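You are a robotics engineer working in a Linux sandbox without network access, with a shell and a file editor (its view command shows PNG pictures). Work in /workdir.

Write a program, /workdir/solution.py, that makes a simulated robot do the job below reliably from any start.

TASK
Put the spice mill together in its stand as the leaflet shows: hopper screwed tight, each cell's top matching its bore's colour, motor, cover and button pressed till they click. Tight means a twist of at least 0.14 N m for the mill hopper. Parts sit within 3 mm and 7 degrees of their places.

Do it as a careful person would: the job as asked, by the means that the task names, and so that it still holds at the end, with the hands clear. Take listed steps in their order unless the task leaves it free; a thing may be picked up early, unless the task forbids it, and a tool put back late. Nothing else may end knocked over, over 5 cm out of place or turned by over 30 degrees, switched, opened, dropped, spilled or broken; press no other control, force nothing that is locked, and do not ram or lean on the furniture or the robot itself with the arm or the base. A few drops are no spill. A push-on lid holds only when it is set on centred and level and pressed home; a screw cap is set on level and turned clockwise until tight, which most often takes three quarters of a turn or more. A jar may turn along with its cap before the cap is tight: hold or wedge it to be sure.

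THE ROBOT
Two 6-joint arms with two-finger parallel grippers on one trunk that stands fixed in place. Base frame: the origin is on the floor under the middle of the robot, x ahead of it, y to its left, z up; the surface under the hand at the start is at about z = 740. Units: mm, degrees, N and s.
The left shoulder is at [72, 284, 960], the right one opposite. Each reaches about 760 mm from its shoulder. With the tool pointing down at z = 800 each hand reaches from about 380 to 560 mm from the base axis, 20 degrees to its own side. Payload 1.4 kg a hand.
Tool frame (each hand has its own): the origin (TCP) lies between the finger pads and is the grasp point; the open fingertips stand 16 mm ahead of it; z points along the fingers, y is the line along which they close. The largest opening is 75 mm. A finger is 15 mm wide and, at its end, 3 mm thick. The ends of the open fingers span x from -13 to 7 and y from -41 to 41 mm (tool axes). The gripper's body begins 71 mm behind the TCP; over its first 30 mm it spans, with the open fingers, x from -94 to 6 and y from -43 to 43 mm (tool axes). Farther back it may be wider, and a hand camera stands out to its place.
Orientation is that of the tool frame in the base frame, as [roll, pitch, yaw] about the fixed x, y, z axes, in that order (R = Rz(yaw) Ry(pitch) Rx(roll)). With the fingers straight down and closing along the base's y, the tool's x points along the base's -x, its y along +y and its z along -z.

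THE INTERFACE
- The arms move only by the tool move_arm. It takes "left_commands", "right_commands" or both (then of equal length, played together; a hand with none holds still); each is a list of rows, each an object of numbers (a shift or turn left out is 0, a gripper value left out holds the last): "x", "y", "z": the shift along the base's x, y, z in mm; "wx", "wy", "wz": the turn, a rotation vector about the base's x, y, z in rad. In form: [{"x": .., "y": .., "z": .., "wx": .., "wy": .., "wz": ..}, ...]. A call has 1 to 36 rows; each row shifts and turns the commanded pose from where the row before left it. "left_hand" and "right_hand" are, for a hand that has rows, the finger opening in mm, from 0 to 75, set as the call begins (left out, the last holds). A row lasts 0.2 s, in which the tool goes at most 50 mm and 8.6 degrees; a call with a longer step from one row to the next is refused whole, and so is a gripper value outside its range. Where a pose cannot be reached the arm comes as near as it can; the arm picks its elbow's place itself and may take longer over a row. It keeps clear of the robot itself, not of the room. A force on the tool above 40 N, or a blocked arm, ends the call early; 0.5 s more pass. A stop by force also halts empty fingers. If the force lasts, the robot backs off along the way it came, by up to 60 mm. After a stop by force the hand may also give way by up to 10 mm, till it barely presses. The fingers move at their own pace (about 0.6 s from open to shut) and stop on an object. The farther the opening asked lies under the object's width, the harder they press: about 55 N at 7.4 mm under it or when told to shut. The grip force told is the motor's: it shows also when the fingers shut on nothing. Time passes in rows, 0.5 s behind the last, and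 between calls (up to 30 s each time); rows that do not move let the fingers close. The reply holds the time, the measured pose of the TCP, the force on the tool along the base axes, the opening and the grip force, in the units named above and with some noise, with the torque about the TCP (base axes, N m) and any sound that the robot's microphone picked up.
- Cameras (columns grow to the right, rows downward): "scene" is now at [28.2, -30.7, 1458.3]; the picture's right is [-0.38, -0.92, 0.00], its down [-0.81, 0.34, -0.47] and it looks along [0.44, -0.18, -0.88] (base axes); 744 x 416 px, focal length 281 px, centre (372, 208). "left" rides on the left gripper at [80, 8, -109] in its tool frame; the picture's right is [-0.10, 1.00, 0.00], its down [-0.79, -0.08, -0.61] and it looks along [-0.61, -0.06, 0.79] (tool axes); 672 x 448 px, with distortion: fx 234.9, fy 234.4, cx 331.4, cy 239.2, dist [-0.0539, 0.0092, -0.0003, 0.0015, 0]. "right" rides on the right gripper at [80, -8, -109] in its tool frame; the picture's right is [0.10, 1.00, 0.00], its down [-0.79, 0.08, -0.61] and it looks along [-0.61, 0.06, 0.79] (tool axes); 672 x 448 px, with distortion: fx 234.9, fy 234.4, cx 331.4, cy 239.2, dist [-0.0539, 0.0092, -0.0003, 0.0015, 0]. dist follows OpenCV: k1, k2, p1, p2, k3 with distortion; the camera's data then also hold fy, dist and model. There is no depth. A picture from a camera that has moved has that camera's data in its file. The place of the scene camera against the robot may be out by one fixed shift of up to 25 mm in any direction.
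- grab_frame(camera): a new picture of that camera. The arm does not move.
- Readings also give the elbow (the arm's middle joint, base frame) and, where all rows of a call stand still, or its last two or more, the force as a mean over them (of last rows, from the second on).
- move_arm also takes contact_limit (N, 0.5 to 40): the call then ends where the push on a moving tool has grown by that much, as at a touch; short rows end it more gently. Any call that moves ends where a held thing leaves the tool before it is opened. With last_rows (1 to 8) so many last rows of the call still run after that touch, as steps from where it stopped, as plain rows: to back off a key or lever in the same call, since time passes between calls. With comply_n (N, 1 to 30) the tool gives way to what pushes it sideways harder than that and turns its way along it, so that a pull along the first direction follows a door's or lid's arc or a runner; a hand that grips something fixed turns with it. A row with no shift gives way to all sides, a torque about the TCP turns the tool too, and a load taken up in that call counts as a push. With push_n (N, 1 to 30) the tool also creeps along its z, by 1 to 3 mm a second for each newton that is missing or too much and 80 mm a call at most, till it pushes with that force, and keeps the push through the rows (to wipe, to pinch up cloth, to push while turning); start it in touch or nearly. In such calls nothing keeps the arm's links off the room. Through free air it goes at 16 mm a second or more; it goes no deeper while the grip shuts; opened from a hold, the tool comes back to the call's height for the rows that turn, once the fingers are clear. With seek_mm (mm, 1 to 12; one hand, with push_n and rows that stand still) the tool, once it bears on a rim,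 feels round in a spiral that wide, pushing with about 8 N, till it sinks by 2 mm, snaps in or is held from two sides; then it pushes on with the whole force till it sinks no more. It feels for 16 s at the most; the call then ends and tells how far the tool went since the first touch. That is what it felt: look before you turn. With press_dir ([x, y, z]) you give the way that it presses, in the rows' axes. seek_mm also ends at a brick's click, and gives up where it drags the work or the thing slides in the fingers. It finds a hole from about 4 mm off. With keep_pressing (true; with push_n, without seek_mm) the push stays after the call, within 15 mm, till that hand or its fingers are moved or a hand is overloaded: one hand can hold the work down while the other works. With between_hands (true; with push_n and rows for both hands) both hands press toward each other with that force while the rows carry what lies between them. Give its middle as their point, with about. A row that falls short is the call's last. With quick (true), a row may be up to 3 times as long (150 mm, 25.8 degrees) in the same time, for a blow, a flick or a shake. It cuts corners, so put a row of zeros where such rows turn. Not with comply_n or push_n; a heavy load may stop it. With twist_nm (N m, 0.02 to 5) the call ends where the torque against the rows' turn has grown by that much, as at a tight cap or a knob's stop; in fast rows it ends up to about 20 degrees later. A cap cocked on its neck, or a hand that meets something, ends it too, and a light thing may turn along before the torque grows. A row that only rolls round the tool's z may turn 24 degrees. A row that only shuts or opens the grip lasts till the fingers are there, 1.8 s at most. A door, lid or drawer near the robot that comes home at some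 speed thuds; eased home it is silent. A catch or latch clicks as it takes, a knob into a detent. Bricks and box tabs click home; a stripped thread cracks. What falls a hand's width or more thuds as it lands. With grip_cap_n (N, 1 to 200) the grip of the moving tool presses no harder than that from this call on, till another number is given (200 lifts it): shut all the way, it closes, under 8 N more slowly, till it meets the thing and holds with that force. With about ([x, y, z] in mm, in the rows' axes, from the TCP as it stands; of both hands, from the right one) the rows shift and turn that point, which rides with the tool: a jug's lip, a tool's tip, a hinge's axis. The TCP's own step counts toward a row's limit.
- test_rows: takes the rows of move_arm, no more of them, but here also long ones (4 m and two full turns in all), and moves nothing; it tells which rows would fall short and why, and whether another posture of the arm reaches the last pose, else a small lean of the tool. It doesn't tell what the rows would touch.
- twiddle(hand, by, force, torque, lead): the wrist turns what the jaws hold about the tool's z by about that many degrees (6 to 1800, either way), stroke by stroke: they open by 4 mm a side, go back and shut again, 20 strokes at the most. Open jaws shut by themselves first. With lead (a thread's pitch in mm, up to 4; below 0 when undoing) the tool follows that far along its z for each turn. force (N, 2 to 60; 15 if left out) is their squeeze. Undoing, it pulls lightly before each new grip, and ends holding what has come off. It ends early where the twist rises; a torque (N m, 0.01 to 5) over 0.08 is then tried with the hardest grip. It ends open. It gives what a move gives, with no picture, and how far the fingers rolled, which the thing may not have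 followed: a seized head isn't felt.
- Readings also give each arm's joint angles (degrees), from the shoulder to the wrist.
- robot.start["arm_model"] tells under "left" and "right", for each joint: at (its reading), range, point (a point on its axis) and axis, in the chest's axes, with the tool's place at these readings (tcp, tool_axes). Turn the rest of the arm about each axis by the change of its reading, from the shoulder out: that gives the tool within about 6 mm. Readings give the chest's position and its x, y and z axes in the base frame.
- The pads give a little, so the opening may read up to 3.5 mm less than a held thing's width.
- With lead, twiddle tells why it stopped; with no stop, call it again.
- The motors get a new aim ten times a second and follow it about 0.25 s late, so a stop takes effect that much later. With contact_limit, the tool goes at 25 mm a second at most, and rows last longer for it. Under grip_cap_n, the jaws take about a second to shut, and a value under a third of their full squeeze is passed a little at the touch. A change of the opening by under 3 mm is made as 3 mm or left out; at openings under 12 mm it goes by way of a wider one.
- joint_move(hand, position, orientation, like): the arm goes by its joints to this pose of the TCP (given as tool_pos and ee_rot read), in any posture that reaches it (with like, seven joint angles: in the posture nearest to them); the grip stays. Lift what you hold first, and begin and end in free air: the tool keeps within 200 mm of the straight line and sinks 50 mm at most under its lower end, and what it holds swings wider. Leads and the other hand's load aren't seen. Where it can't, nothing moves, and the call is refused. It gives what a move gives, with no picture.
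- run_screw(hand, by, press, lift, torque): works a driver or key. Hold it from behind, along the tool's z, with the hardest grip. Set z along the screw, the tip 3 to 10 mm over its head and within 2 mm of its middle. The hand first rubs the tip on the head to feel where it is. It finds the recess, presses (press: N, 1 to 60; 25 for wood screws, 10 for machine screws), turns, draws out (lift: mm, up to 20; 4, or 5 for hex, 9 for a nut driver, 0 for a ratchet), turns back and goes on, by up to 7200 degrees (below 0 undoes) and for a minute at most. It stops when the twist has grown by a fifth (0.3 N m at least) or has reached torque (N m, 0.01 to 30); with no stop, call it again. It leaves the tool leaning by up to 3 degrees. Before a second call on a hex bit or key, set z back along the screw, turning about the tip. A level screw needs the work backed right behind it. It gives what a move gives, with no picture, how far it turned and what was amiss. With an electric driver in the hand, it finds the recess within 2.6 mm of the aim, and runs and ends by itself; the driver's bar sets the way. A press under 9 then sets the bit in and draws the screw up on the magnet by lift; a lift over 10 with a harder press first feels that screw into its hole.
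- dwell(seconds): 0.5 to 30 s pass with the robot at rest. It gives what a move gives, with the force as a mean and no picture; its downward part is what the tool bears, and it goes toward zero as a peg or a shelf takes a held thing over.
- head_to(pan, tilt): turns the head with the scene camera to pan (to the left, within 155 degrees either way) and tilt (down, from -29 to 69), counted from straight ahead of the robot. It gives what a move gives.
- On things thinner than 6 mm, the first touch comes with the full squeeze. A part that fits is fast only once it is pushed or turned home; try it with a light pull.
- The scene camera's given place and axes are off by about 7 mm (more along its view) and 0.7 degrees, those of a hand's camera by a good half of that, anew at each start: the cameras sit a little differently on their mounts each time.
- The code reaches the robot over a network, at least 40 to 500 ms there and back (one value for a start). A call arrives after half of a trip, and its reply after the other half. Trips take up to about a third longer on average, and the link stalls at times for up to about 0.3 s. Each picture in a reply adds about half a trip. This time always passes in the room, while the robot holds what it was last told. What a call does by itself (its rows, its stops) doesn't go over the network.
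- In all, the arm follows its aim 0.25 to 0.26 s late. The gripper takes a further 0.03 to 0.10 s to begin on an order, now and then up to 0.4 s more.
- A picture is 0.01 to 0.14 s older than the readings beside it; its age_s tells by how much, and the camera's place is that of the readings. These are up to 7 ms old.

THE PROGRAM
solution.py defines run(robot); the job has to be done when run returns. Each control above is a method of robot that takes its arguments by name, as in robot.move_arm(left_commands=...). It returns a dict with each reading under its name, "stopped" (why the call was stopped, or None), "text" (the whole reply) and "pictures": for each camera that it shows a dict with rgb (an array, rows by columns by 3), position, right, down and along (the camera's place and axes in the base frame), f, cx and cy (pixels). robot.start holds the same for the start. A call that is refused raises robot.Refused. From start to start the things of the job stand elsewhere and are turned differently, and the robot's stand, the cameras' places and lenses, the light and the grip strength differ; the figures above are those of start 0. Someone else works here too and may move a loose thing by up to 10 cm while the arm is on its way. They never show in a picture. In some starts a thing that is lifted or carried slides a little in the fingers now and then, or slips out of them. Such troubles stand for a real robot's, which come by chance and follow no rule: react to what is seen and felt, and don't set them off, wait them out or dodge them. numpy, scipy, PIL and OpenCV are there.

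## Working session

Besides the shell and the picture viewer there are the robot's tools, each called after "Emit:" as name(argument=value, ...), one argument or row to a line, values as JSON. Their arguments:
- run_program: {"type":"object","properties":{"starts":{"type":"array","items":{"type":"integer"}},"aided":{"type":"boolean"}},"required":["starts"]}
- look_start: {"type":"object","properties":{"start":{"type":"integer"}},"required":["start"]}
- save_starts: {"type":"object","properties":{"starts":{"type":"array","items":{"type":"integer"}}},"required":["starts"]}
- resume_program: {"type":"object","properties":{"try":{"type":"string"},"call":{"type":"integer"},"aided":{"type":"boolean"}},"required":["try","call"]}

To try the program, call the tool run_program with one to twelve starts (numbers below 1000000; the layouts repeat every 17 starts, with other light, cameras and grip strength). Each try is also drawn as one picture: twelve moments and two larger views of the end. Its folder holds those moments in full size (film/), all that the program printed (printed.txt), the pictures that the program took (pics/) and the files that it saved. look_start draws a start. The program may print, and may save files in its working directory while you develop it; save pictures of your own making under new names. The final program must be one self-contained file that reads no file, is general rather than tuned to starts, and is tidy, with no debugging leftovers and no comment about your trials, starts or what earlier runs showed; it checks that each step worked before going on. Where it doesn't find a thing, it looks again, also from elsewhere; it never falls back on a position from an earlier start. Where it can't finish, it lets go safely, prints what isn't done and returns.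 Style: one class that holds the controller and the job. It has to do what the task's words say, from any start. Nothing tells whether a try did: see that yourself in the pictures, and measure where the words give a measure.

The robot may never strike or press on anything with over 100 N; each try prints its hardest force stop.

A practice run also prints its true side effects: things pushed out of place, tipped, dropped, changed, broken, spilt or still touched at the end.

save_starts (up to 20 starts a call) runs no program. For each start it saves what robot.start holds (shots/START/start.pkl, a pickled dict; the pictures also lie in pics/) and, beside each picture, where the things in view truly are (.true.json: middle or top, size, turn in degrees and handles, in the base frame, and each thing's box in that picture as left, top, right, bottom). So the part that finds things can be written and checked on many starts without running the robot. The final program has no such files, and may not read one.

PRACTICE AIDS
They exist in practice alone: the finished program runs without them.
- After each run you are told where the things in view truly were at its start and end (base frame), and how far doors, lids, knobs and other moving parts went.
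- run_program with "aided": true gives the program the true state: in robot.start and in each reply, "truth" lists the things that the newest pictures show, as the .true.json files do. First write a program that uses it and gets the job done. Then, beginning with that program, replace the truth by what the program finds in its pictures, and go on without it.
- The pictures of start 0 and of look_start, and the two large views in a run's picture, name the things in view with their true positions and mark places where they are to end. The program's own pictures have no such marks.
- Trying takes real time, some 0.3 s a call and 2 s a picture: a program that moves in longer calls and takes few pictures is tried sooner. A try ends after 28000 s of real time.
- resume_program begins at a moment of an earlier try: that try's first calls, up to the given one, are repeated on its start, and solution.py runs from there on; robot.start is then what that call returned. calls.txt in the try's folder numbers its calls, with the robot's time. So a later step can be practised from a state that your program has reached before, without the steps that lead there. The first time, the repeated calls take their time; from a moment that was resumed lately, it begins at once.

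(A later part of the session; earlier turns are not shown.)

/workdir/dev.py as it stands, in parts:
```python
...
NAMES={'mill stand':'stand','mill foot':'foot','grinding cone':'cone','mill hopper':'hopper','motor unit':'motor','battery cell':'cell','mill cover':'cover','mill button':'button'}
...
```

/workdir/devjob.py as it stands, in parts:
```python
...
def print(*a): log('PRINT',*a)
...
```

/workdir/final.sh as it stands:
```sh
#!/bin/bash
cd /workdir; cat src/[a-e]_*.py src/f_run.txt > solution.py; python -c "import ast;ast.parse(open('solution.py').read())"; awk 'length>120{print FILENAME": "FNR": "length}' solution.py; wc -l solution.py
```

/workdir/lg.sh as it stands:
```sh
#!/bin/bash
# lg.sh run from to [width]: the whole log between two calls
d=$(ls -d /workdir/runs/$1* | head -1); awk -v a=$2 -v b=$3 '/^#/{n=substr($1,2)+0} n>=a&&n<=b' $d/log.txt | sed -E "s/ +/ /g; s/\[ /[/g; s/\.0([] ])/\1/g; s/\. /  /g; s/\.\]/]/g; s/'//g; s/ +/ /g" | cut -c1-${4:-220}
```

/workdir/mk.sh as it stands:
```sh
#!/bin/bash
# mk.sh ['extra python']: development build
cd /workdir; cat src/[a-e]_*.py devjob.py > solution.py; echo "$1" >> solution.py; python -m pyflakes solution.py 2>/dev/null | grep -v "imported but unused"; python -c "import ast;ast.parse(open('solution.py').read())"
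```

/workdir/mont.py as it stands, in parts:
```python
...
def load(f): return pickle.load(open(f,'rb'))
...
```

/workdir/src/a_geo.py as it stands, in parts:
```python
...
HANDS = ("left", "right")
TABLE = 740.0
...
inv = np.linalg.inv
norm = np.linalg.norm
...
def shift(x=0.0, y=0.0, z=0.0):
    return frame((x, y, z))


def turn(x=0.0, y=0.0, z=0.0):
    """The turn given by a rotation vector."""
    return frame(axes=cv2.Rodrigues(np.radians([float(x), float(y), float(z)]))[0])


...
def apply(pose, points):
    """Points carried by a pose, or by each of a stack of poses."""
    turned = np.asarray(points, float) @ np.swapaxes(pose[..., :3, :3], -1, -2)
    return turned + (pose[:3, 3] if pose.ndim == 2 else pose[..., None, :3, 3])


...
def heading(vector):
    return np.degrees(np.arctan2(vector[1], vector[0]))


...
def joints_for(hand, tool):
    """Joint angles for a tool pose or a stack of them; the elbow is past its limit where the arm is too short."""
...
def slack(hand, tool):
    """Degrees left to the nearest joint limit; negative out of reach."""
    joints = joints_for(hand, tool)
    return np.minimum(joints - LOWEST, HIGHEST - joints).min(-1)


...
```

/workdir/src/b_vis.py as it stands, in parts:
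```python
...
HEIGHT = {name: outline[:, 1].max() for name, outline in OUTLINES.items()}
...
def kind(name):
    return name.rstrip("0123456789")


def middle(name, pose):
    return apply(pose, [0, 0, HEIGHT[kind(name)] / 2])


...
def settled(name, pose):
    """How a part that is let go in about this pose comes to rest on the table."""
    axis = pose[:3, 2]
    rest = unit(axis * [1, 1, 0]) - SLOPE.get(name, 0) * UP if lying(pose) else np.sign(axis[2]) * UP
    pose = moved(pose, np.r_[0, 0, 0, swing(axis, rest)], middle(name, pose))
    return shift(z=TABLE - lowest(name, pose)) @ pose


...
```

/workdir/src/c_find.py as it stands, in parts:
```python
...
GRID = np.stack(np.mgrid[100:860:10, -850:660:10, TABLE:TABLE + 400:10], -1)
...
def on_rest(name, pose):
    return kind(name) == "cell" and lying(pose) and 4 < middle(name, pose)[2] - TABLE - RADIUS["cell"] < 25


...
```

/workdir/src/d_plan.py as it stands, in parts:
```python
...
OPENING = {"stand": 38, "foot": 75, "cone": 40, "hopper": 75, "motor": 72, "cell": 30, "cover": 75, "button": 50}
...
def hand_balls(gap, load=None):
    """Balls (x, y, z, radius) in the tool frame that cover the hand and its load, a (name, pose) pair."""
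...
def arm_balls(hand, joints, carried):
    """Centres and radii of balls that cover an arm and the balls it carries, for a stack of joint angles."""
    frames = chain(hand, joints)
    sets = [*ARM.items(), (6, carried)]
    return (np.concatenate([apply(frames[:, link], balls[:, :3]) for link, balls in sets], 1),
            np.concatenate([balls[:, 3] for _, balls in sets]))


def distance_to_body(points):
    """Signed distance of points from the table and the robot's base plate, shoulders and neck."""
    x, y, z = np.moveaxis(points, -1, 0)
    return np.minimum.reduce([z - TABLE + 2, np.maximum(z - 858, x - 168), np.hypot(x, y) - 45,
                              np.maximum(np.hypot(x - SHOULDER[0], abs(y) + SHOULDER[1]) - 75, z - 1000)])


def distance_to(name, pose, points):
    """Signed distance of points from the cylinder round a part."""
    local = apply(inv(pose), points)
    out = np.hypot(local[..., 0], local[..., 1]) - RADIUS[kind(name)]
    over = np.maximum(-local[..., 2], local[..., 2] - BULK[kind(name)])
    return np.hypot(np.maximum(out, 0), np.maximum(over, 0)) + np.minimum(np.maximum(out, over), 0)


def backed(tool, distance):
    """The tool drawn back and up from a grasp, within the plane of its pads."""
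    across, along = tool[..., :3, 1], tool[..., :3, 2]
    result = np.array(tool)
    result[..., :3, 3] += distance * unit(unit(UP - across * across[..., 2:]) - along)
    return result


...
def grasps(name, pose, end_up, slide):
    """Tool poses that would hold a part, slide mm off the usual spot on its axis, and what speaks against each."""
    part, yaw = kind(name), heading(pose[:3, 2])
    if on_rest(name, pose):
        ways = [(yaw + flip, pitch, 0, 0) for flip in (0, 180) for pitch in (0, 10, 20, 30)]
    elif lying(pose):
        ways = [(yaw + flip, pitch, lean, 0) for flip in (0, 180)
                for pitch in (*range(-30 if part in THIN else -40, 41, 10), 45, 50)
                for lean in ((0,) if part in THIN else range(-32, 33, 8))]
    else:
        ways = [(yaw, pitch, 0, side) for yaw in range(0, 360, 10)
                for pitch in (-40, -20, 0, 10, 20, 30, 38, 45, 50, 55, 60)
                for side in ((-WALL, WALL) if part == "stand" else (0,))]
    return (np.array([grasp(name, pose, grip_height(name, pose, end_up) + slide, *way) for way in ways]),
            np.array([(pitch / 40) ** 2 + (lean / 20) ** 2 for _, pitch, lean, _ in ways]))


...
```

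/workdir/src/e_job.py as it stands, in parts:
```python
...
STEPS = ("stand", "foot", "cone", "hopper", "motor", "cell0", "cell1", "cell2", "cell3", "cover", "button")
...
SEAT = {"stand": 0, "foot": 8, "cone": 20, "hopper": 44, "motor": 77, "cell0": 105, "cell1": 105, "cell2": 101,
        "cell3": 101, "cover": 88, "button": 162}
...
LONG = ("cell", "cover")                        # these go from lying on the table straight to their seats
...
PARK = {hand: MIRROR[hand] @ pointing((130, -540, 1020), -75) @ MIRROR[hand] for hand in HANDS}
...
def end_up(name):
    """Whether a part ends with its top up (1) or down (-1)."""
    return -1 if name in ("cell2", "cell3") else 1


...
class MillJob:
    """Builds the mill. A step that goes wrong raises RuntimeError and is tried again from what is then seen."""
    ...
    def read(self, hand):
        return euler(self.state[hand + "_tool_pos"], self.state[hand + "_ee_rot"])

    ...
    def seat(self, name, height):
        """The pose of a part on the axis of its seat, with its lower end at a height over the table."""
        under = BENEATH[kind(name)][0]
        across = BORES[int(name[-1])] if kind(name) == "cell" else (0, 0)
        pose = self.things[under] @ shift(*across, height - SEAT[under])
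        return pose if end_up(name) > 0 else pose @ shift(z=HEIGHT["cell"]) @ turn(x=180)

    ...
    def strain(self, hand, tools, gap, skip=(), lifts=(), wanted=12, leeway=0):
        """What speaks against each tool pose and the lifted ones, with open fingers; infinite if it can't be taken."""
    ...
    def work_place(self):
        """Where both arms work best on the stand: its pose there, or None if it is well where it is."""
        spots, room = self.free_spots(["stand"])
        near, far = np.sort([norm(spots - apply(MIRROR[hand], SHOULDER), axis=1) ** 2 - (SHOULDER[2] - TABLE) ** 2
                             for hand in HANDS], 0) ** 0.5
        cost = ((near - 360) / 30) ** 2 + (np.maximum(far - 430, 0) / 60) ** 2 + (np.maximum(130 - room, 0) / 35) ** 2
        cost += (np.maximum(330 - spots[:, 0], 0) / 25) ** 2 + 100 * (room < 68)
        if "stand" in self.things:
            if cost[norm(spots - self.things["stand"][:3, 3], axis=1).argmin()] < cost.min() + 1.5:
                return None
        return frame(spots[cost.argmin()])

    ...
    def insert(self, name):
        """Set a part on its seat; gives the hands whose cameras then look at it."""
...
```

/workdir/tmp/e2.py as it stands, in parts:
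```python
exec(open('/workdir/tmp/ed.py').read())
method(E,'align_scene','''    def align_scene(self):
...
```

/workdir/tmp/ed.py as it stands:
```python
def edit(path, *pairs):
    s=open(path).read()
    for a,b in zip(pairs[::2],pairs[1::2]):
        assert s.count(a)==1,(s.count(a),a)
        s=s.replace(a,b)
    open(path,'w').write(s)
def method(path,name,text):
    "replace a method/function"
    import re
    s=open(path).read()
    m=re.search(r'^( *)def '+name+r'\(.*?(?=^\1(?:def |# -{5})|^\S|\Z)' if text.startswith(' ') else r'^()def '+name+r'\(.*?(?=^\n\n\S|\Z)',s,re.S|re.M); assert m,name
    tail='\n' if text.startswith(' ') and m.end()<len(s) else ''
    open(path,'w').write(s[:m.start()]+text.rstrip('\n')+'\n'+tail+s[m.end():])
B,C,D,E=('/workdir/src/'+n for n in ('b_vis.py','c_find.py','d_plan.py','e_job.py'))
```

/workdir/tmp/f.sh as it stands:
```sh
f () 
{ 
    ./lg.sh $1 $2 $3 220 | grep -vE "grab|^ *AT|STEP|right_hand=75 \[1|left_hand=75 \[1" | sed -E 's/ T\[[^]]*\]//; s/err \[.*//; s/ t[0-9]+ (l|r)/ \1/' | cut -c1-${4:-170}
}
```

```bash
cd /workdir && source tmp/f.sh; f 048_start42 424 431 200; echo; f 048_start42 216 227 200 | grep "^#"; cat > tmp/t_wp.py <<'E'
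import sys,re; sys.path.insert(0,'/workdir')
exec(open('/workdir/dev.py').read())
from multiprocessing import Pool
import copy
S={}
for d in sorted(glob.glob('/workdir/runs/04[0-8]_start*')):
    f=glob.glob(d+'/state_foot_*.pkl'); n=int(d.split('start')[-1])
    if f and len(glob.glob(d+'/state_stand_*.pkl'))>=1: S.setdefault(n%17,[]).append(sorted(f,key=lambda x:int(re.findall(r'\d+',x)[-1]))[0])
def job(f):
    s=MillJob.__new__(MillJob); s.__dict__.update(pickle.load(open(f,'rb'))); s.failures=0
    old=s.things.pop('stand'); s.built=[]
    for h in HANDS:
        s.state=dict(s.state); s.state[h+'_tool_pos']=PARK[h][:3,3]; s.state[h+'_ee_rot']=Rotation.from_matrix(PARK[h][:3,:3]).as_euler('xyz',degrees=True)
    new=s.work_place(); out=[]; things=dict(s.things)
    for spot in (old,new) if norm((old-new)[:2,3])>14 else (old,):
        s.things=dict(things); s.things['stand']=spot; s.built=['stand']; o='%4d %4d:'%tuple(spot[:2,3])
        for n in STEPS[1:]:
            if n not in s.things: o+=' lost'; s.things[n]=s.seat(n,SEAT[n]); s.built.append(n); continue
            pose=s.things[n]; tools,costs=grasps(n,pose,end_up(n),0)
            skip=[m for m in s.things if m==n or on_rest(n,pose) and on_rest(m,s.things[m])]
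            c=min((costs+s.strain(h,tools,OPENING[kind(n)],skip,[backed(tools,70)])).min() for h in HANDS)
            o+=' %4.1f'%c
            s.things[n]=s.seat(n,SEAT[n]); s.built.append(n)
        out.append(o)
    return f.split('/')[-2]+'\t'+'\n\t      ->'.join(out)
A=[f for k in sorted(S) for f in S[k][-int(sys.argv[1]):]]
print(sorted(S))
with Pool(2) as P:
    for r in P.imap(job,A): print(r,flush=True)
E
OMP_NUM_THREADS=1 timeout 550 python tmp/t_wp.py 1
```

```text
 locate right [cell2] m 0.81 moved [-1.4 -0.6 -0 ] axis [56.7 -8.4 0.3] truth [456 -115 755] t90 y-98 est-truth [-0.8 -1.3 -0.2] 
 plan cell2 right pitch 0 yaw -8 0.0s
#425 right=6 right_hand=30 [472.7 -118.8 803.2] [179.4 -1.9 173] F[-0.43 -0.04 0.46] g29.4/0.0
 locate right [cell2] m 0.81 moved [-0.1 0.5 0 ] axis [56.7 -8.2 0.2] truth [456 -115 755] t90 y-98 est-truth [-0.9 -0.8 -0.2] 
#427 right=3 [472.2 -119.3 785.4] [179.6 -2.1 173.4] F[0 0.5 0.8] g29.4/0.0
#428 right=9 contact_limit=12 [471.5 -118.9 764.2] [179.6 -2.1 173.4] F[0.1 1 3.5] g29.4/0.1
#429 right=1 right_hand=0 [471.1 -119.2 764.2] [179.6 -2.3 173.4] F[0.1 -0.25 3.9] g19.5/54.2
#430 right=1 right_hand=30 [471.2 -118.4 764.2] [179.2 -2.1 173.5] F[1.67 0.61 5.54] g29.6/0.1
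#431 right=5 [472.2 -119.2 827.8] [179.5 -2.1 173.4] F[0 -0.3 -1.1] g29.6/0.1
PRINT Trouble: the fingers did not close on the cell.

#219 right=25 right_hand=75 [467.6 -72.3 833.9] [179.2 -1.8 177.8] F[-1.32 -0.64 0.12] g74.9/0.0
#221 right=6 right_hand=30 [471.1 -80.2 802.8] [179.4 -1.7 177.8] F[0.04 -0.03 0.28] g30.2/0.1
#223 right=3 [473.7 -79.2 784.3] [179.4 -1.8 178.3] F[1.8 0.6 -0.1] g30.2/0.0
#224 right=9 contact_limit=12 [473 -79.5 764.5] [179.4 -1.8 178.3] F[1.4 1.4 4.5] g30.2/0.0
#225 right=1 right_hand=0 [472.5 -79.6 764.6] [179.5 -1.9 178.3] F[0.91 0.54 3.17] g19.8/53.7
#226 right=1 right_hand=30 [473.2 -79.4 764.4] [179.4 -2 178.3] F[-1.81 -0.18 2.08] g29.9/0.2
#227 right=5 [473.3 -80.2 827.5] [179.4 -1.9 178.4] F[-0.1 -0.7 -0.6] g29.9/0.1
[0, 1, 2, 3, 4, 5, 6, 7, 8, 9, 10, 11, 12, 13, 14, 15, 16]
048_start51	 341  -68:  0.9  0.0  0.0  0.1  1.8  1.8  1.8  1.8  0.4  2.2
048_start52	 321   55:  1.1  0.0  0.0  0.3  0.2  0.2  0.0  0.1  1.0  1.3
048_start53	 322  -45:  0.1  0.0  0.0  0.3  0.0  0.0  0.0  0.1  0.5  1.3
048_start54	 319   72:  0.6  0.0  0.1  0.0  0.3  0.1  0.3  0.1  0.1  1.3
048_start55	 319  -46:  0.9  0.0  0.6  0.3  0.1  0.1  0.1  0.2  0.6  1.3
044_start22	 322  -67:  0.9  0.9  0.0  0.3  0.1  0.1  0.1  0.1  2.3  1.3
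047_start40	 363 -123:  0.6  0.7  0.4  0.3  0.0  0.0  0.0  0.0  0.9  1.3
044_start24	 320   70:  0.0  0.6  0.6  0.6  0.1  0.0  0.0  0.0  0.6  1.3
048_start42	 341  -86:  0.1  0.6  0.3  0.6  inf  1.3  inf  0.3  1.1  1.3
044_start26	 321   52:  0.0  0.0  1.3  0.1  1.7  0.1  1.6  2.0  0.1  1.5
044_start27	 320   53:  0.3 lost  0.3  0.9  0.1  0.0  0.0  0.0  1.8  1.3
044_start28	 318  -50:  0.0  0.1  1.2  0.4  0.1  0.1  0.1  0.1  2.0  1.3
047_start46	 317   49:  0.4  0.1  0.3  0.6  0.1  0.0  0.0  0.0  0.0  1.3
048_start47	 320  -64:  0.3  0.0  0.0  1.9  0.1  0.0  0.0  0.0  0.6  1.3
047_start48	 301   -8:  0.9  0.0  0.1  0.1  0.2  0.3  0.1  0.1  0.9  1.3
047_start49	 320  -26:  0.0  0.0  0.6  0.0  0.6  0.1  0.9  0.1  0.6  1.3
048_start50	 342   88:  0.9  0.3  0.3  1.3  0.0  0.0  0.0  0.0  1.0  3.1
```

```bash
cd /workdir && cat > tmp/e3.py <<'EOF'
exec(open('/workdir/tmp/ed.py').read())
edit(E,'''        cost += (np.maximum(330 - spots[:, 0], 0) / 25) ** 2 + 100 * (room < 68)
''','''        cost += (np.maximum(330 - spots[:, 0], 0) / 25) ** 2 + 100 * (room < 68)
        lanes = [middle(name, pose) + reach * pose[:3, 2] for name, pose in self.things.items() if kind(name) in LONG
                 for reach in range(-70, 71, 35)]
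        cost += np.max([np.maximum(90 - norm((spots - point)[:, :2], axis=1), 0) for point in lanes] or [0], 0) ** 2 / 150
''','''        """Where both arms work best on the stand: its pose there, or None if it is well where it is."""
''','''        """Where both arms work best on the stand, clear of the lanes in which a hand takes the long parts.

        Gives its pose there, or None if it is well where it is.
        """
''')
EOF
python tmp/e3.py; python - <<'EOF'
exec(open('/workdir/tmp/ed.py').read())
edit(E,'''        lanes = [middle(name, pose) + reach * pose[:3, 2] for name, pose in self.things.items() if kind(name) in LONG
                 for reach in range(-70, 71, 35)]
        cost += np.max([np.maximum(90 - norm((spots - point)[:, :2], axis=1), 0) for point in lanes] or [0], 0) ** 2 / 150
''','''        lanes = [norm((middle(name, pose) + reach * pose[:3, 2] - spots)[:, :2], axis=1)
                 for name, pose in self.things.items() if kind(name) in LONG for reach in range(-70, 71, 35)]
        cost += ((90 - np.min(lanes, 0, initial=90)) / 12) ** 2
''')
EOF
OMP_NUM_THREADS=1 timeout 550 python tmp/t_wp.py 1
```

```text
[0, 1, 2, 3, 4, 5, 6, 7, 8, 9, 10, 11, 12, 13, 14, 15, 16]
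048_start51	 341  -68:  0.9  0.0  0.0  0.1  1.8  1.8  1.8  1.8  0.4  2.2
048_start52	 321   55:  1.1  0.0  0.0  0.3  0.2  0.2  0.0  0.1  1.0  1.3
048_start53	 322  -45:  0.1  0.0  0.0  0.3  0.0  0.0  0.0  0.1  0.5  1.3
	      -> 320  -10:  0.1  0.0  0.0  0.3  0.0  0.0  0.0  0.1  0.5  1.3
048_start54	 319   72:  0.6  0.0  0.1  0.0  0.3  0.1  0.3  0.1  0.1  1.3
048_start55	 319  -46:  0.9  0.0  0.6  0.3  0.1  0.1  0.1  0.2  0.6  1.3
044_start22	 322  -67:  0.9  0.9  0.0  0.3  0.1  0.1  0.1  0.1  2.3  1.3
047_start40	 363 -123:  0.6  0.7  0.4  0.3  0.0  0.0  0.0  0.0  0.9  1.3
044_start24	 320   70:  0.0  0.6  0.6  0.6  0.1  0.0  0.0  0.0  0.6  1.3
048_start42	 341  -86:  0.1  0.6  0.3  0.6  inf  1.3  inf  0.3  1.1  1.3
	      -> 360  110:  0.1  0.6  0.3  0.6  0.1  0.1  0.0  0.3  1.1  1.3
044_start26	 321   52:  0.0  0.0  1.3  0.1  1.7  0.1  1.6  2.0  0.1  1.5
	      -> 320  -90:  0.0  0.0  1.3  0.1  0.1  0.1  0.1  0.1  0.1  1.5
044_start27	 320   53:  0.3 lost  0.3  0.9  0.1  0.0  0.0  0.0  1.8  1.3
044_start28	 318  -50:  0.0  0.1  1.2  0.4  0.1  0.1  0.1  0.1  2.0  1.3
	      -> 320   30:  0.0  0.1  1.2  0.4  0.1  0.1  0.1  0.1  2.0  1.3
047_start46	 317   49:  0.4  0.1  0.3  0.6  0.1  0.0  0.0  0.0  0.0  1.3
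048_start47	 320  -64:  0.3  0.0  0.0  1.9  0.1  0.0  0.0  0.0  0.6  1.3
047_start48	 301   -8:  0.9  0.0  0.1  0.1  0.2  0.3  0.1  0.1  0.9  1.3
047_start49	 320  -26:  0.0  0.0  0.6  0.0  0.6  0.1  0.9  0.1  0.6  1.3
048_start50	 342   88:  0.9  0.3  0.3  1.3  0.0  0.0  0.0  0.0  1.0  3.1
```

```bash
cd /workdir && python - <<'EOF'
exec(open('/workdir/tmp/ed.py').read())
edit(D,'''    part, yaw = kind(name), heading(pose[:3, 2])
    if on_rest(name, pose):
        ways = [(yaw + flip, pitch, 0, 0) for flip in (0, 180) for pitch in (0, 10, 20, 30)]
''','''    part, yaw, cradled = kind(name), heading(pose[:3, 2]), on_rest(name, pose)
    if cradled:
        ways = [(yaw + flip, pitch, 0, 0) for flip in (0, 180) for pitch in range(-20, 31, 10)]
''','''np.array([(pitch / 40) ** 2 + (lean / 20) ** 2 for _, pitch, lean, _ in ways]))''',
'''np.array([(pitch / 40) ** 2 + (lean / 20) ** 2 + 12 * (cradled and pitch < 0) for _, pitch, lean, _ in ways]))''')
EOF
./final.sh; ls runs/048_start42/state_cell*; ./mk.sh "RESUME='048_start42/state_cell0_204.pkl'"
```

```text
solution.py: 894: 122
1951 solution.py
runs/048_start42/state_cell0_204.pkl
runs/048_start42/state_cell0_208.pkl
runs/048_start42/state_cell0_212.pkl
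runs/048_start42/state_cell0_216.pkl
runs/048_start42/state_cell0_227.pkl
runs/048_start42/state_cell0_233.pkl
runs/048_start42/state_cell0_244.pkl
runs/048_start42/state_cell0_255.pkl
runs/048_start42/state_cell0_259.pkl
runs/048_start42/state_cell0_270.pkl
runs/048_start42/state_cell0_274.pkl
runs/048_start42/state_cell0_278.pkl
runs/048_start42/state_cell0_282.pkl
runs/048_start42/state_cell1_339.pkl
runs/048_start42/state_cell2_387.pkl
runs/048_start42/state_cell2_392.pkl
runs/048_start42/state_cell2_396.pkl
runs/048_start42/state_cell2_400.pkl
runs/048_start42/state_cell2_404.pkl
runs/048_start42/state_cell2_408.pkl
runs/048_start42/state_cell2_414.pkl
runs/048_start42/state_cell2_420.pkl
runs/048_start42/state_cell2_431.pkl
runs/048_start42/state_cell2_442.pkl
runs/048_start42/state_cell2_446.pkl
runs/048_start42/state_cell2_450.pkl
runs/048_start42/state_cell2_454.pkl
runs/048_start42/state_cell2_458.pkl
```

Emit:
resume_program(
  try="048_start42",
  call=204,
  aided=true,
)

```text
start 42: the program ran to its end; ended at 1011 s after 260 calls; force stops 0; side effects: none; picture: runs/049_start42/film.png
truly, at the start (base frame, mm): mill stand middle [363.0, 201.0, 751.0], turned 122.0 degrees; mill foot middle [519.0, 206.0, 762.0], turned 144.0 degrees; grinding cone middle [617.0, 202.0, 773.0], turned -53.0 degrees; battery cell middle [468.0, -7.0, 755.0], turned -93.0 degrees; battery cell middle [466.0, -41.0, 755.0], turned -93.0 degrees; battery cell middle [464.0, -75.0, 755.0], turned -93.0 degrees; battery cell middle [462.0, -109.0, 755.0], turned -93.0 degrees; mill hopper middle [567.0, 293.0, 760.0], turned 115.0 degrees; motor unit middle [556.0, 24.0, 769.0], turned -50.0 degrees; mill cover middle [572.0, -81.0, 765.0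], turned 105.0 degrees; mill button middle [305.0, 6.0, 747.0], turned -170.0 degrees; drive spindle middle [450.0, -433.0, 777.0], turned -90.0 degrees; paddle knob middle [450.0, -500.0, 748.0], turned 180.0 degrees; food pusher middle [450.0, -569.0, 767.0], turned -90.0 degrees; whipping paddle middle [480.0, -335.0, 769.0], turned -75.0 degrees; processor base middle [575.0, -521.0, 807.0], turned -90.0 degrees
truly, at the end (base frame, mm): mill stand middle [344.0, -85.0, 751.0], turned 39.0 degrees; mill foot middle [344.0, -85.0, 770.0], turned 79.0 degrees; grinding cone middle [344.0, -85.0, 793.0], turned -168.0 degrees; battery cell middle [464.0, -5.0, 755.0], turned -93.0 degrees; battery cell middle [334.0, -78.0, 870.0], turned -115.0 degrees; battery cell middle [352.0, -93.0, 870.0], turned -35.0 degrees; battery cell middle [459.0, -107.0, 755.0], turned -93.0 degrees; mill hopper middle [344.0, -85.0, 804.0], turned -144.0 degrees; motor unit middle [344.0, -85.0, 846.0], turned -85.0 degrees; mill cover middle [572.0, -81.0, 765.0], turned 105.0 degrees; mill button middle [305.0, 6.0, 747.0], turned -170.0 degrees; food pusher middle [450.0, -569.0, 767.0], turned -90.0 degrees; drive spindle middle [450.0, -433.0, 777.0], turned -90.0 degrees; paddle knob middle [450.0, -500.0, 748.0], turned 180.0 degrees
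built 7
```

```bash
cd /workdir; grep -E "PRINT|plan |STEP" runs/049_start42/log.txt | sed -E 's/ real.*//' | cut -c1-90 | tr '\n' '|'; echo; cat > tmp/t_b.py <<'E'
import sys,re; sys.path.insert(0,'/workdir')
exec(open('/workdir/dev.py').read())
f=sorted(glob.glob('/workdir/runs/049_start42/state_cell2_*.pkl'))[1]
s=MillJob.__new__(MillJob); s.__dict__.update(pickle.load(open(f,'rb'))); s.failures=0
n='cell2'; pose=s.things[n]; print(middle(n,pose),{k:middle(k,p).round() for k,p in s.things.items()})
tools,costs=grasps(n,pose,end_up(n),0)
skip=[m for m in s.things if m==n or on_rest(n,pose) and on_rest(m,s.things[m])]
for h in HANDS:
  for t in tools:
    o=[]
    for tt,g in ((t,30),(backed(t,70),75)):
        j=joints_for(h,tt[None]); c,r=arm_balls(h,j,hand_balls(g))
        d={m:(distance_to(m,p,c)-r).min() for m,p in s.things.items() if m not in skip}
        d['body']=(distance_to_body(c)-r).min(); d['foreign']=(ndimage.map_coordinates(s.space,np.moveaxis(c-GRID[0,0,0],-1,0)/10,order=1,mode='nearest')-r).min()
        k=min(d,key=d.get); o.append('%s %.0f slack %.0f'%(k,d[k],slack(h,tt)))
    print(h,'pitch %.0f yaw %.0f'%(np.degrees(np.arctan2(-t[2,0],-t[2,2])),heading(-t[:3,0])),o)
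E
python tmp/t_b.py
```

```text
STEP cell0_204|   AT plan < plan < take < fetch < insert|PRINT Trouble: no way to grasp the cell.|STEP cell0_208|   plan cell0 right pitch 0 yaw -3 0.0s|   AT plan < plan < take < fetch < insert|PRINT Trouble: no way to grasp the cell.|STEP cell0_214|   plan cell0 right pitch 0 yaw -3 0.0s|   plan cell0 right pitch 0 yaw -3 0.0s|PRINT Trouble: the fingers did not close on the cell.|STEP cell0_225|   plan cell0 right pitch 0 yaw -2 0.0s|   plan cell0 right pitch 0 yaw -4 0.0s|PRINT Trouble: the fingers did not close on the cell.|STEP cell0_237|   plan cell0 right pitch 0 yaw -4 0.0s|   AT plan < plan < take < fetch < insert|PRINT Trouble: no way to grasp the cell.|STEP cell0_243|   AT plan < plan < take < fetch < insert|PRINT Trouble: no way to grasp the cell.|STEP cell0_247|   plan cell0 right pitch 0 yaw -6 0.0s|   plan cell0 right pitch 0 yaw -6 0.0s|   plan cell0 right pitch -30 yaw -14 0.0s|   plan cell0 right pitch -20 yaw -15 0.0s|STEP cell1_328|   AT plan < plan < take < fetch < insert|PRINT Trouble: no way to grasp the cell.|STEP cell1_333|   plan cell1 right pitch 10 yaw -7 0.0s|   plan cell1 right pitch 10 yaw -6 0.0s|   plan cell1 right pitch -30 yaw 33 0.1s|   plan cell1 right pitch -30 yaw 33 0.0s|STEP cell2_379|   plan cell2 right pitch 0 yaw 4 0.0s|   AT plan < plan < take < fetch < insert|PRINT Trouble: no way to grasp the cell.|STEP cell2_386|   AT plan < plan < take < fetch < insert|PRINT Trouble: no way to grasp the cell.|STEP cell2_390|   plan cell2 right pitch 0 yaw -6 0.0s|   AT plan < plan < take < fetch < insert|PRINT Trouble: no way to grasp the cell.|STEP cell2_396|   plan cell2 right pitch 0 yaw -6 0.0s|   plan cell2 right pitch 0 yaw -5 0.0s|PRINT Trouble: the fingers did not close on the cell.|STEP cell2_407|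   AT plan < plan < take < fetch < insert|PRINT Trouble: no way to grasp the cell.|STEP cell2_411|   plan cell2 right pitch 0 yaw -6 0.0s|   plan cell2 right pitch 0 yaw -4 0.0s|PRINT Trouble: the fingers did not close on the cell.|STEP cell2_423|   plan cell2 right pitch 0 yaw -2 0.0s|   AT plan < plan < take < fetch < insert|PRINT Trouble: no way to grasp the cell.|STEP cell2_429|   AT plan < plan < take < fetch < insert|PRINT Trouble: no way to grasp the cell.|STEP cell2_433|   plan cell2 right pitch 0 yaw -4 0.0s|   AT plan < plan < take < fetch < insert|PRINT Trouble: no way to grasp the cell.|STEP cell2_439|   AT plan < plan < take < fetch < insert|PRINT Trouble: no way to grasp the cell.|STEP cell2_443|   AT plan < plan < take < fetch < insert|PRINT Trouble: no way to grasp the cell.|STEP cell2_447|   plan cell2 right pitch 0 yaw -4 0.0s|   AT plan < plan < take < fetch < insert|PRINT Trouble: no way to grasp the cell.|STEP cell2_453|   plan cell2 right pitch 0 yaw -4 0.0s|   AT plan < plan < take < fetch < insert|PRINT Trouble: no way to grasp the cell.|STEP cell2_459|   AT plan < plan < take < fetch < insert|PRINT Trouble: no way to grasp the cell.|PRINT Not done: cell2, cell3, cover, button|
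[ 457.87 -117.    754.92] {'button': array([303.,   4., 747.]), 'cell2': array([ 458., -117.,  755.]), 'cell3': array([467., -14., 755.]), 'cover': array([570., -83., 765.]), 'stand': array([340., -89., 751.]), 'foot': array([341., -89., 770.]), 'cone': array([341., -89., 793.]), 'hopper': array([341., -89., 804.]), 'motor': array([341., -89., 846.]), 'cell0': array([350., -96., 870.]), 'cell1': array([332., -81., 870.])}
left pitch -20 yaw -6 ['motor 13 slack -24', 'motor 19 slack -30']
left pitch -10 yaw -6 ['motor 5 slack -23', 'motor 3 slack -23']
left pitch 0 yaw -6 ['motor 15 slack -23', 'motor 3 slack -23']
left pitch 10 yaw -6 ['cell1 23 slack -23', 'motor 27 slack -23']
left pitch 20 yaw -6 ['motor -32 slack -10', 'cell1 20 slack -11']
left pitch 30 yaw -6 ['motor -24 slack 28', 'motor -0 slack 30']
left pitch -20 yaw 174 ['cell0 -32 slack -16', 'cell0 -16 slack -15']
left pitch -10 yaw 174 ['motor -17 slack -17', 'cell0 -9 slack -16']
left pitch 0 yaw 174 ['motor -12 slack -19', 'cell0 27 slack -19']
left pitch 10 yaw 174 ['cell1 4 slack -23', 'cell0 26 slack -25']
left pitch 20 yaw 174 ['motor 8 slack -26', 'motor 10 slack -32']
left pitch 30 yaw 174 ['motor 16 slack -34', 'motor 11 slack -40']
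right pitch -20 yaw -6 ['cover 22 slack -15', 'motor 52 slack -30']
right pitch -10 yaw -6 ['cover 7 slack 16', 'cell0 62 slack -0']
right pitch 0 yaw -6 ['motor -6 slack 34', 'cell0 38 slack 22']
right pitch 10 yaw -6 ['motor -24 slack 50', 'cell0 19 slack 39']
right pitch 20 yaw -6 ['motor -30 slack 65', 'cell1 5 slack 53']
right pitch 30 yaw -6 ['motor -24 slack 66', 'motor -0 slack 66']
right pitch -20 yaw 174 ['motor -35 slack -25', 'cell0 -16 slack -23']
right pitch -10 yaw 174 ['motor -17 slack -26', 'cell0 -9 slack -25']
right pitch 0 yaw 174 ['motor -3 slack -28', 'motor 13 slack -28']
right pitch 10 yaw 174 ['body 11 slack -31', 'motor 35 slack -31']
right pitch 20 yaw 174 ['body 11 slack -34', 'body 51 slack -35']
right pitch 30 yaw 174 ['body 11 slack -37', 'cell0 75 slack -38']
```

```bash
cd /workdir && cp old/src_v7b/d_plan.py src/d_plan.py && ls shots | head -30 | tr '\n' ' ' && cat > tmp/t_lay.py <<'E'
import sys,re; sys.path.insert(0,'/workdir')
exec(open('/workdir/dev.py').read())
L={}
for d in sorted(glob.glob('/workdir/runs/04[0-8]_start*')):
    n=int(d.split('start')[-1]); f=sorted(glob.glob(d+'/scene000.pkl'))
    if f and n%17 not in L:
        T=load(f[0])[1]; P={}
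        for t in T:
            if t['name'] in NAMES and t['name']!='battery cell': P[NAMES[t['name']]]=np.r_[t['centre'][:2],t['yaw']]
        C=[t for t in T if t['name']=='battery cell']; P['rest']=np.r_[np.mean([c['centre'][:2] for c in C],0),C[0]['yaw']]
        L[n%17]=P
for k in sorted(L):
    P=L[k]; X=np.array([p[:2] for p in P.values()]); D=norm(X[:,None]-X,axis=2)+np.eye(len(X))*999
    print(k,len(P),'x',X[:,0].min(),X[:,0].max(),'y',X[:,1].min(),X[:,1].max(),'mind',dict(zip(P,D.min(1).round().astype(int).tolist())),'rest',P['rest'].round())
pickle.dump(L,open('/workdir/tmp/lay.pkl','wb'))
E
python tmp/t_lay.py | cut -c1-260
```

```text
0 1 10 11 12 13 14 15 16 17 18 19 2 20 21 22 23 24 25 26 27 28 29 3 30 31 32 33 4 5 0 8 x 247.0 668.0 y -586.0 -142.0 mind {'stand': 186, 'foot': 135, 'cone': 79, 'hopper': 79, 'motor': 135, 'cover': 99, 'button': 99, 'rest': 154} rest [ 247. -340. -104.]
1 8 x 370.0 633.0 y -66.0 270.0 mind {'stand': 119, 'foot': 109, 'cone': 133, 'hopper': 98, 'motor': 91, 'cover': 119, 'button': 122, 'rest': 91} rest [468. -62. -96.]
2 8 x 283.0 632.0 y -182.0 167.0 mind {'stand': 133, 'foot': 91, 'cone': 93, 'hopper': 91, 'motor': 154, 'cover': 118, 'button': 122, 'rest': 154} rest [ 458. -114.  -86.]
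3 8 x 331.0 615.0 y -120.0 270.0 mind {'stand': 118, 'foot': 139, 'cone': 88, 'hopper': 126, 'motor': 88, 'cover': 137, 'button': 118, 'rest': 137} rest [488. -35. -95.]
4 8 x 414.25 640.0 y -49.0 339.0 mind {'stand': 107, 'foot': 105, 'cone': 67, 'hopper': 105, 'motor': 106, 'cover': 114, 'button': 67, 'rest': 155} rest [414.  96. -66.]
5 8 x 308.0 638.0 y -189.0 283.0 mind {'stand': 128, 'foot': 98, 'cone': 91, 'hopper': 162, 'motor': 91, 'cover': 179, 'button': 112, 'rest': 114} rest [ 438.   34. -105.]
6 8 x 332.0 642.0 y -184.0 315.0 mind {'stand': 191, 'foot': 151, 'cone': 66, 'hopper': 66, 'motor': 91, 'cover': 91, 'button': 110, 'rest': 176} rest [ 387.   39. -117.]
7 8 x 309.0 646.0 y -241.0 201.0 mind {'stand': 157, 'foot': 221, 'cone': 94, 'hopper': 86, 'motor': 86, 'cover': 121, 'button': 114, 'rest': 118} rest [463. -76. -70.]
8 8 x 305.0 617.0 y -81.0 293.0 mind {'stand': 156, 'foot': 98, 'cone': 98, 'hopper': 99, 'motor': 106, 'cover': 106, 'button': 172, 'rest': 109} rest [465. -58. -93.]
9 8 x 361.0 676.0 y -237.0 279.0 mind {'stand': 143, 'foot': 142, 'cone': 98, 'hopper': 163, 'motor': 143, 'cover': 98, 'button': 143, 'rest': 153} rest [ 430.   15. -120.]
10 8 x 344.0 678.0 y -222.0 154.0 mind {'stand': 141, 'foot': 148, 'cone': 70, 'hopper': 108, 'motor': 70, 'cover': 108, 'button': 106, 'rest': 106} rest [ 450. -115.  -85.]
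11 8 x 389.0 669.0 y -238.0 219.0 mind {'stand': 137, 'foot': 97, 'cone': 148, 'hopper': 148, 'motor': 104, 'cover': 104, 'button': 97, 'rest': 130} rest [ 448. -137. -108.]
12 8 x 372.0 641.0 y -158.0 212.0 mind {'stand': 115, 'foot': 115, 'cone': 89, 'hopper': 95, 'motor': 149, 'cover': 148, 'button': 89, 'rest': 148} rest [ 481. -158.  -77.]
13 8 x 343.0 691.0 y -127.0 258.0 mind {'stand': 124, 'foot': 149, 'cone': 102, 'hopper': 102, 'motor': 124, 'cover': 153, 'button': 153, 'rest': 153} rest [ 458. -121.  -95.]
14 8 x 356.0 657.0 y -238.0 194.0 mind {'stand': 145, 'foot': 139, 'cone': 118, 'hopper': 118, 'motor': 118, 'cover': 139, 'button': 156, 'rest': 118} rest [ 474.  -82. -121.]
15 8 x 358.0 633.0 y -277.0 186.0 mind {'stand': 123, 'foot': 180, 'cone': 114, 'hopper': 170, 'motor': 100, 'cover': 151, 'button': 100, 'rest': 114} rest [480. -13. -91.]
16 8 x 385.75 667.0 y -134.0 186.0 mind {'stand': 161, 'foot': 76, 'cone': 100, 'hopper': 102, 'motor': 134, 'cover': 100, 'button': 76, 'rest': 175} rest [386. -90. -61.]
```

```bash
cd /workdir && python - <<'EOF'
exec(open('/workdir/tmp/ed.py').read())
EOF
cat > tmp/t_syn.py <<'E'
import sys,re; sys.path.insert(0,'/workdir')
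exec(open('/workdir/dev.py').read())
from multiprocessing import Pool
base=pickle.load(open(sorted(glob.glob('/workdir/runs/048_start53/state_foot_*.pkl'))[0],'rb'))
def layout(rng):
    while 1:
        T={}; c=np.array([rng.uniform(380,490),rng.uniform(-160,100)]); yaw=rng.uniform(-32,32)
        for i,k in enumerate(rng.permutation(4)):
            p=shift(*c,TABLE+15)@turn(z=yaw)@shift(y=34*(k-1.5)); T['cell%d'%i]=p@turn(y=90)@shift(z=-HEIGHT['cell']/2)
        rest=shift(*c,TABLE)@turn(z=yaw); placed=[]
        for n,r in (('stand',48),('foot',26),('cone',18),('hopper',26),('motor',26),('cover',45),('button',13)):
            for _ in range(300):
                q=np.array([rng.uniform(285 if n=='button' else 330,680),rng.uniform(-240,320)])
                l=apply(inv(rest),[*q,TABLE])
                if norm(np.maximum(abs(l[:2])-[32,72],0))>r+25 and all(norm(q-o)>r+s+25 for o,s in placed) and np.hypot(q[0],q[1]*0.6)<690: break
            else: break
            placed.append((q,r)); T[n]=shift(*q)@(settled(n,turn(z=rng.uniform(0,360))@turn(y=90)@shift(z=-HEIGHT[n]/2)) if n=='cover' else shift(z=TABLE))
        else: return T,rest
def job(seed):
    rng=np.random.default_rng(seed); s=MillJob.__new__(MillJob); s.__dict__.update(base); s.failures=0; s.built=[]
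    s.things,rest=layout(rng); s.state=dict(s.state)
    for h in HANDS: s.state[h+'_tool_pos']=PARK[h][:3,3]; s.state[h+'_ee_rot']=Rotation.from_matrix(PARK[h][:3,:3]).as_euler('xyz',degrees=True)
    g=GRID[:,:,0]; l=apply(inv(rest),g.reshape(-1,3)).reshape(g.shape)
    s.room=np.minimum.reduce([norm(np.maximum(abs(l[...,:2])-[32,72],0),axis=2)-3,g[...,0]-195,g[...,1]+340,430-g[...,1]])
    s.space=np.full(GRID.shape[:3],200.)
    spot=s.work_place(); spot=s.things['stand'] if spot is None else spot
    room=min(distance_to(n,p,spot[:3,3]+[0,0,10]) for n,p in s.things.items() if n!='stand')
    s.things['stand']=spot; s.built=['stand']; o=[]; pl=[]
    for n in STEPS[1:]:
        pose=s.things[n]; tools,costs=grasps(n,pose,end_up(n),0)
        skip=[m for m in s.things if m==n or on_rest(n,pose) and on_rest(m,s.things[m])]
        o.append(min((costs+s.strain(h,tools,OPENING[kind(n)],skip,[backed(tools,70)])).min() for h in HANDS))
        if not np.isfinite(o[-1]):
            k2=skip+s.built; c=min((costs+s.strain(h,tools,OPENING[kind(n)],k2,[backed(tools,70)])).min() for h in HANDS); o[-1]=np.inf if np.isfinite(c) else np.nan
        s.things[n]=s.seat(n,SEAT[n]); s.built.append(n)
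    return seed,spot[:2,3],room,np.array(o)
if __name__=='__main__':
  with Pool(2) as P: R=P.map(job,range(int(sys.argv[1])))
  for r in R:
    if not (r[3]<4).all() or r[2]<66: print(r[0],r[1],round(r[2]),r[3].round(1))
  X=np.array([r[1] for r in R]); print(np.percentile(X,[0,2,10,50,90,98,100],axis=0).T)
E
time OMP_NUM_THREADS=1 timeout 570 python tmp/t_syn.py 200
```

```text
96 [320. -50.] 111 [0.8 0.  0.  0.  inf 0.1 0.1 0.1 1.3 2.3]
[[ 280.  280.  300.  320.  360.  380.  380.]
 [-170. -150. -110.   30.  110.  150.  250.]]
real	0m42.706s
user	1m23.067s
sys	0m0.150s
```

```bash
cd /workdir && cat > tmp/t_s2.py <<'E'
import sys; sys.argv=['',0]
exec(open('/workdir/tmp/t_syn.py').read().split("if __name__")[0])
T,rest=layout(np.random.default_rng(96)); print({n:middle(n,p).round() for n,p in T.items()},heading(rest[:3,0]))
s=MillJob.__new__(MillJob); s.__dict__.update(base); s.things=T; s.things['stand']=shift(320,-50,TABLE); s.built=['stand']
for n in STEPS[1:5]: s.things[n]=s.seat(n,SEAT[n])
n='cell0'; tools,costs=grasps(n,s.things[n],1,0)
for h in HANDS:
  for t in tools[:4]:
    o=[]
    for tt,g in ((t,30),(backed(t,70),75)):
        j=joints_for(h,tt[None]); c,r=arm_balls(h,j,hand_balls(g))
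        d={m:(distance_to(m,p,c)-r).min() for m,p in s.things.items() if kind(m)!='cell'}
        k=min(d,key=d.get); o.append('%s %.0f slack %.0f'%(k,d[k],slack(h,tt)))
    print(h,'pitch %.0f yaw %.0f'%(np.degrees(np.arctan2(-t[2,0],-t[2,2])),heading(-t[:3,0])),o)
E
python tmp/t_s2.py; time OMP_NUM_THREADS=1 timeout 500 python tmp/t_syn.py 1200
```

```text
{'cell0': array([463., -20., 755.]), 'cell1': array([461.,  14., 755.]), 'cell2': array([457.,  82., 755.]), 'cell3': array([459.,  48., 755.]), 'stand': array([ 570., -188.,  751.]), 'foot': array([666., 269., 762.]), 'cone': array([411., 216., 773.]), 'hopper': array([ 395., -163.,  760.]), 'motor': array([492., 285., 769.]), 'cover': array([659., -59., 766.]), 'button': array([669., 101., 747.])} 3.0909484208180023
left pitch 0 yaw 3 ['motor 24 slack -13', 'motor 83 slack -17']
left pitch 10 yaw 3 ['motor 0 slack 25', 'motor 41 slack 18']
left pitch 20 yaw 3 ['motor -13 slack 45', 'motor 19 slack 37']
left pitch 30 yaw 3 ['motor -21 slack 60', 'motor -4 slack 52']
right pitch 0 yaw 3 ['motor 19 slack 11', 'motor 69 slack -9']
right pitch 10 yaw 3 ['motor 0 slack 38', 'motor 41 slack 28']
right pitch 20 yaw 3 ['motor -13 slack 56', 'motor 19 slack 46']
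right pitch 30 yaw 3 ['motor -21 slack 71', 'motor -4 slack 62']
96 [320. -50.] 111 [0.8 0.  0.  0.  inf 0.1 0.1 0.1 1.3 2.3]
212 [320.  70.] 137 [0.3 0.3 1.5 0.7 0.1 0.  0.1 0.  4.1 1.3]
250 [ 320. -110.] 87 [0.1 0.  0.3 0.1 0.  0.  0.  0.  4.4 2.2]
384 [320. -70.] 137 [0.1 0.3 0.  0.  0.1 0.1 0.1 0.1 4.  1.9]
480 [320.  50.] 117 [1.3 0.5 0.  0.3 0.1 0.1 2.9 0.4 4.3 1.3]
632 [ 380. -170.] 96 [0.  0.6 0.1 0.  0.1 0.1 0.1 0.1 4.2 1.3]
659 [320.  50.] 154 [0.6 0.9 0.3 0.  0.  0.  0.  0.  4.7 1.3]
773 [320. -70.] 69 [0.6 0.1 0.  0.3 0.1 0.1 0.  0.  4.3 1.3]
811 [320.  50.] 131 [0.6 0.  0.  0.9 0.1 0.1 0.2 0.4 4.5 1.5]
851 [320. -70.] 118 [0.5 0.  0.  0.  0.1 0.1 0.1 0.1 4.5 1.3]
1082 [300. -10.] 74 [0.  0.3 0.1 0.  0.2 0.1 0.1 0.1 4.2 1.3]
1198 [ 320. -110.] 74 [0.  0.6 0.1 0.3 0.1 0.1 0.  0.  4.1 1.3]
[[ 280.  280.  300.  320.  360.  380.  440.]
 [-230. -150.  -90.   30.  110.  150.  250.]]
real	4m13.887s
user	8m16.774s
sys	0m0.166s
```

```bash
cd /workdir && sed -i 's/for reach in range(-70, 71, 35)\]/for reach in range(-80, 81, 40)]/' src/e_job.py && OMP_NUM_THREADS=1 python tmp/t_wp.py 1 | grep -B1 -e "->" ; OMP_NUM_THREADS=1 timeout 400 python tmp/t_syn.py 400; ./final.sh; ./mk.sh
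```

```text
048_start53	 322  -45:  0.1  0.0  0.0  0.3  0.0  0.0  0.0  0.1  0.5  1.3
	      -> 320  -10:  0.1  0.0  0.0  0.3  0.0  0.0  0.0  0.1  0.5  1.3
--
048_start55	 319  -46:  0.9  0.0  0.6  0.3  0.1  0.1  0.1  0.2  0.6  1.3
	      -> 340  -70:  0.9  0.0  0.6  0.3  0.1  0.1  0.1  0.2  0.6  1.3
--
048_start42	 341  -86:  0.1  0.6  0.3  0.6  inf  1.3  inf  0.3  1.1  1.3
	      -> 360  110:  0.1  0.6  0.3  0.6  0.1  0.1  0.0  0.3  1.1  1.3
044_start26	 321   52:  0.0  0.0  1.3  0.1  1.7  0.1  1.6  2.0  0.1  1.5
	      -> 320  -90:  0.0  0.0  1.3  0.1  0.1  0.1  0.1  0.1  0.1  1.5
--
044_start28	 318  -50:  0.0  0.1  1.2  0.4  0.1  0.1  0.1  0.1  2.0  1.3
	      -> 320   30:  0.0  0.1  1.2  0.4  0.1  0.1  0.1  0.1  2.0  1.3
--
048_start47	 320  -64:  0.3  0.0  0.0  1.9  0.1  0.0  0.0  0.0  0.6  1.3
	      -> 300  -50:  0.3  0.0  0.0  1.9  0.1  0.0  0.0  0.0  0.6  1.3
--
047_start49	 320  -26:  0.0  0.0  0.6  0.0  0.6  0.1  0.9  0.1  0.6  1.3
	      -> 300  -30:  0.0  0.0  0.6  0.0  0.3  0.1  0.1  0.1  0.6  1.3
212 [320.  70.] 137 [0.3 0.3 1.5 0.7 0.1 0.  0.1 0.  4.1 1.3]
250 [ 320. -110.] 87 [0.1 0.  0.3 0.1 0.  0.  0.  0.  4.4 2.2]
384 [320. -70.] 137 [0.1 0.3 0.  0.  0.1 0.1 0.1 0.1 4.  1.9]
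[[ 280.  280.  300.  320.  360.  380.  420.]
 [-190. -170. -110.   30.  112.  150.  250.]]
1951 solution.py
```

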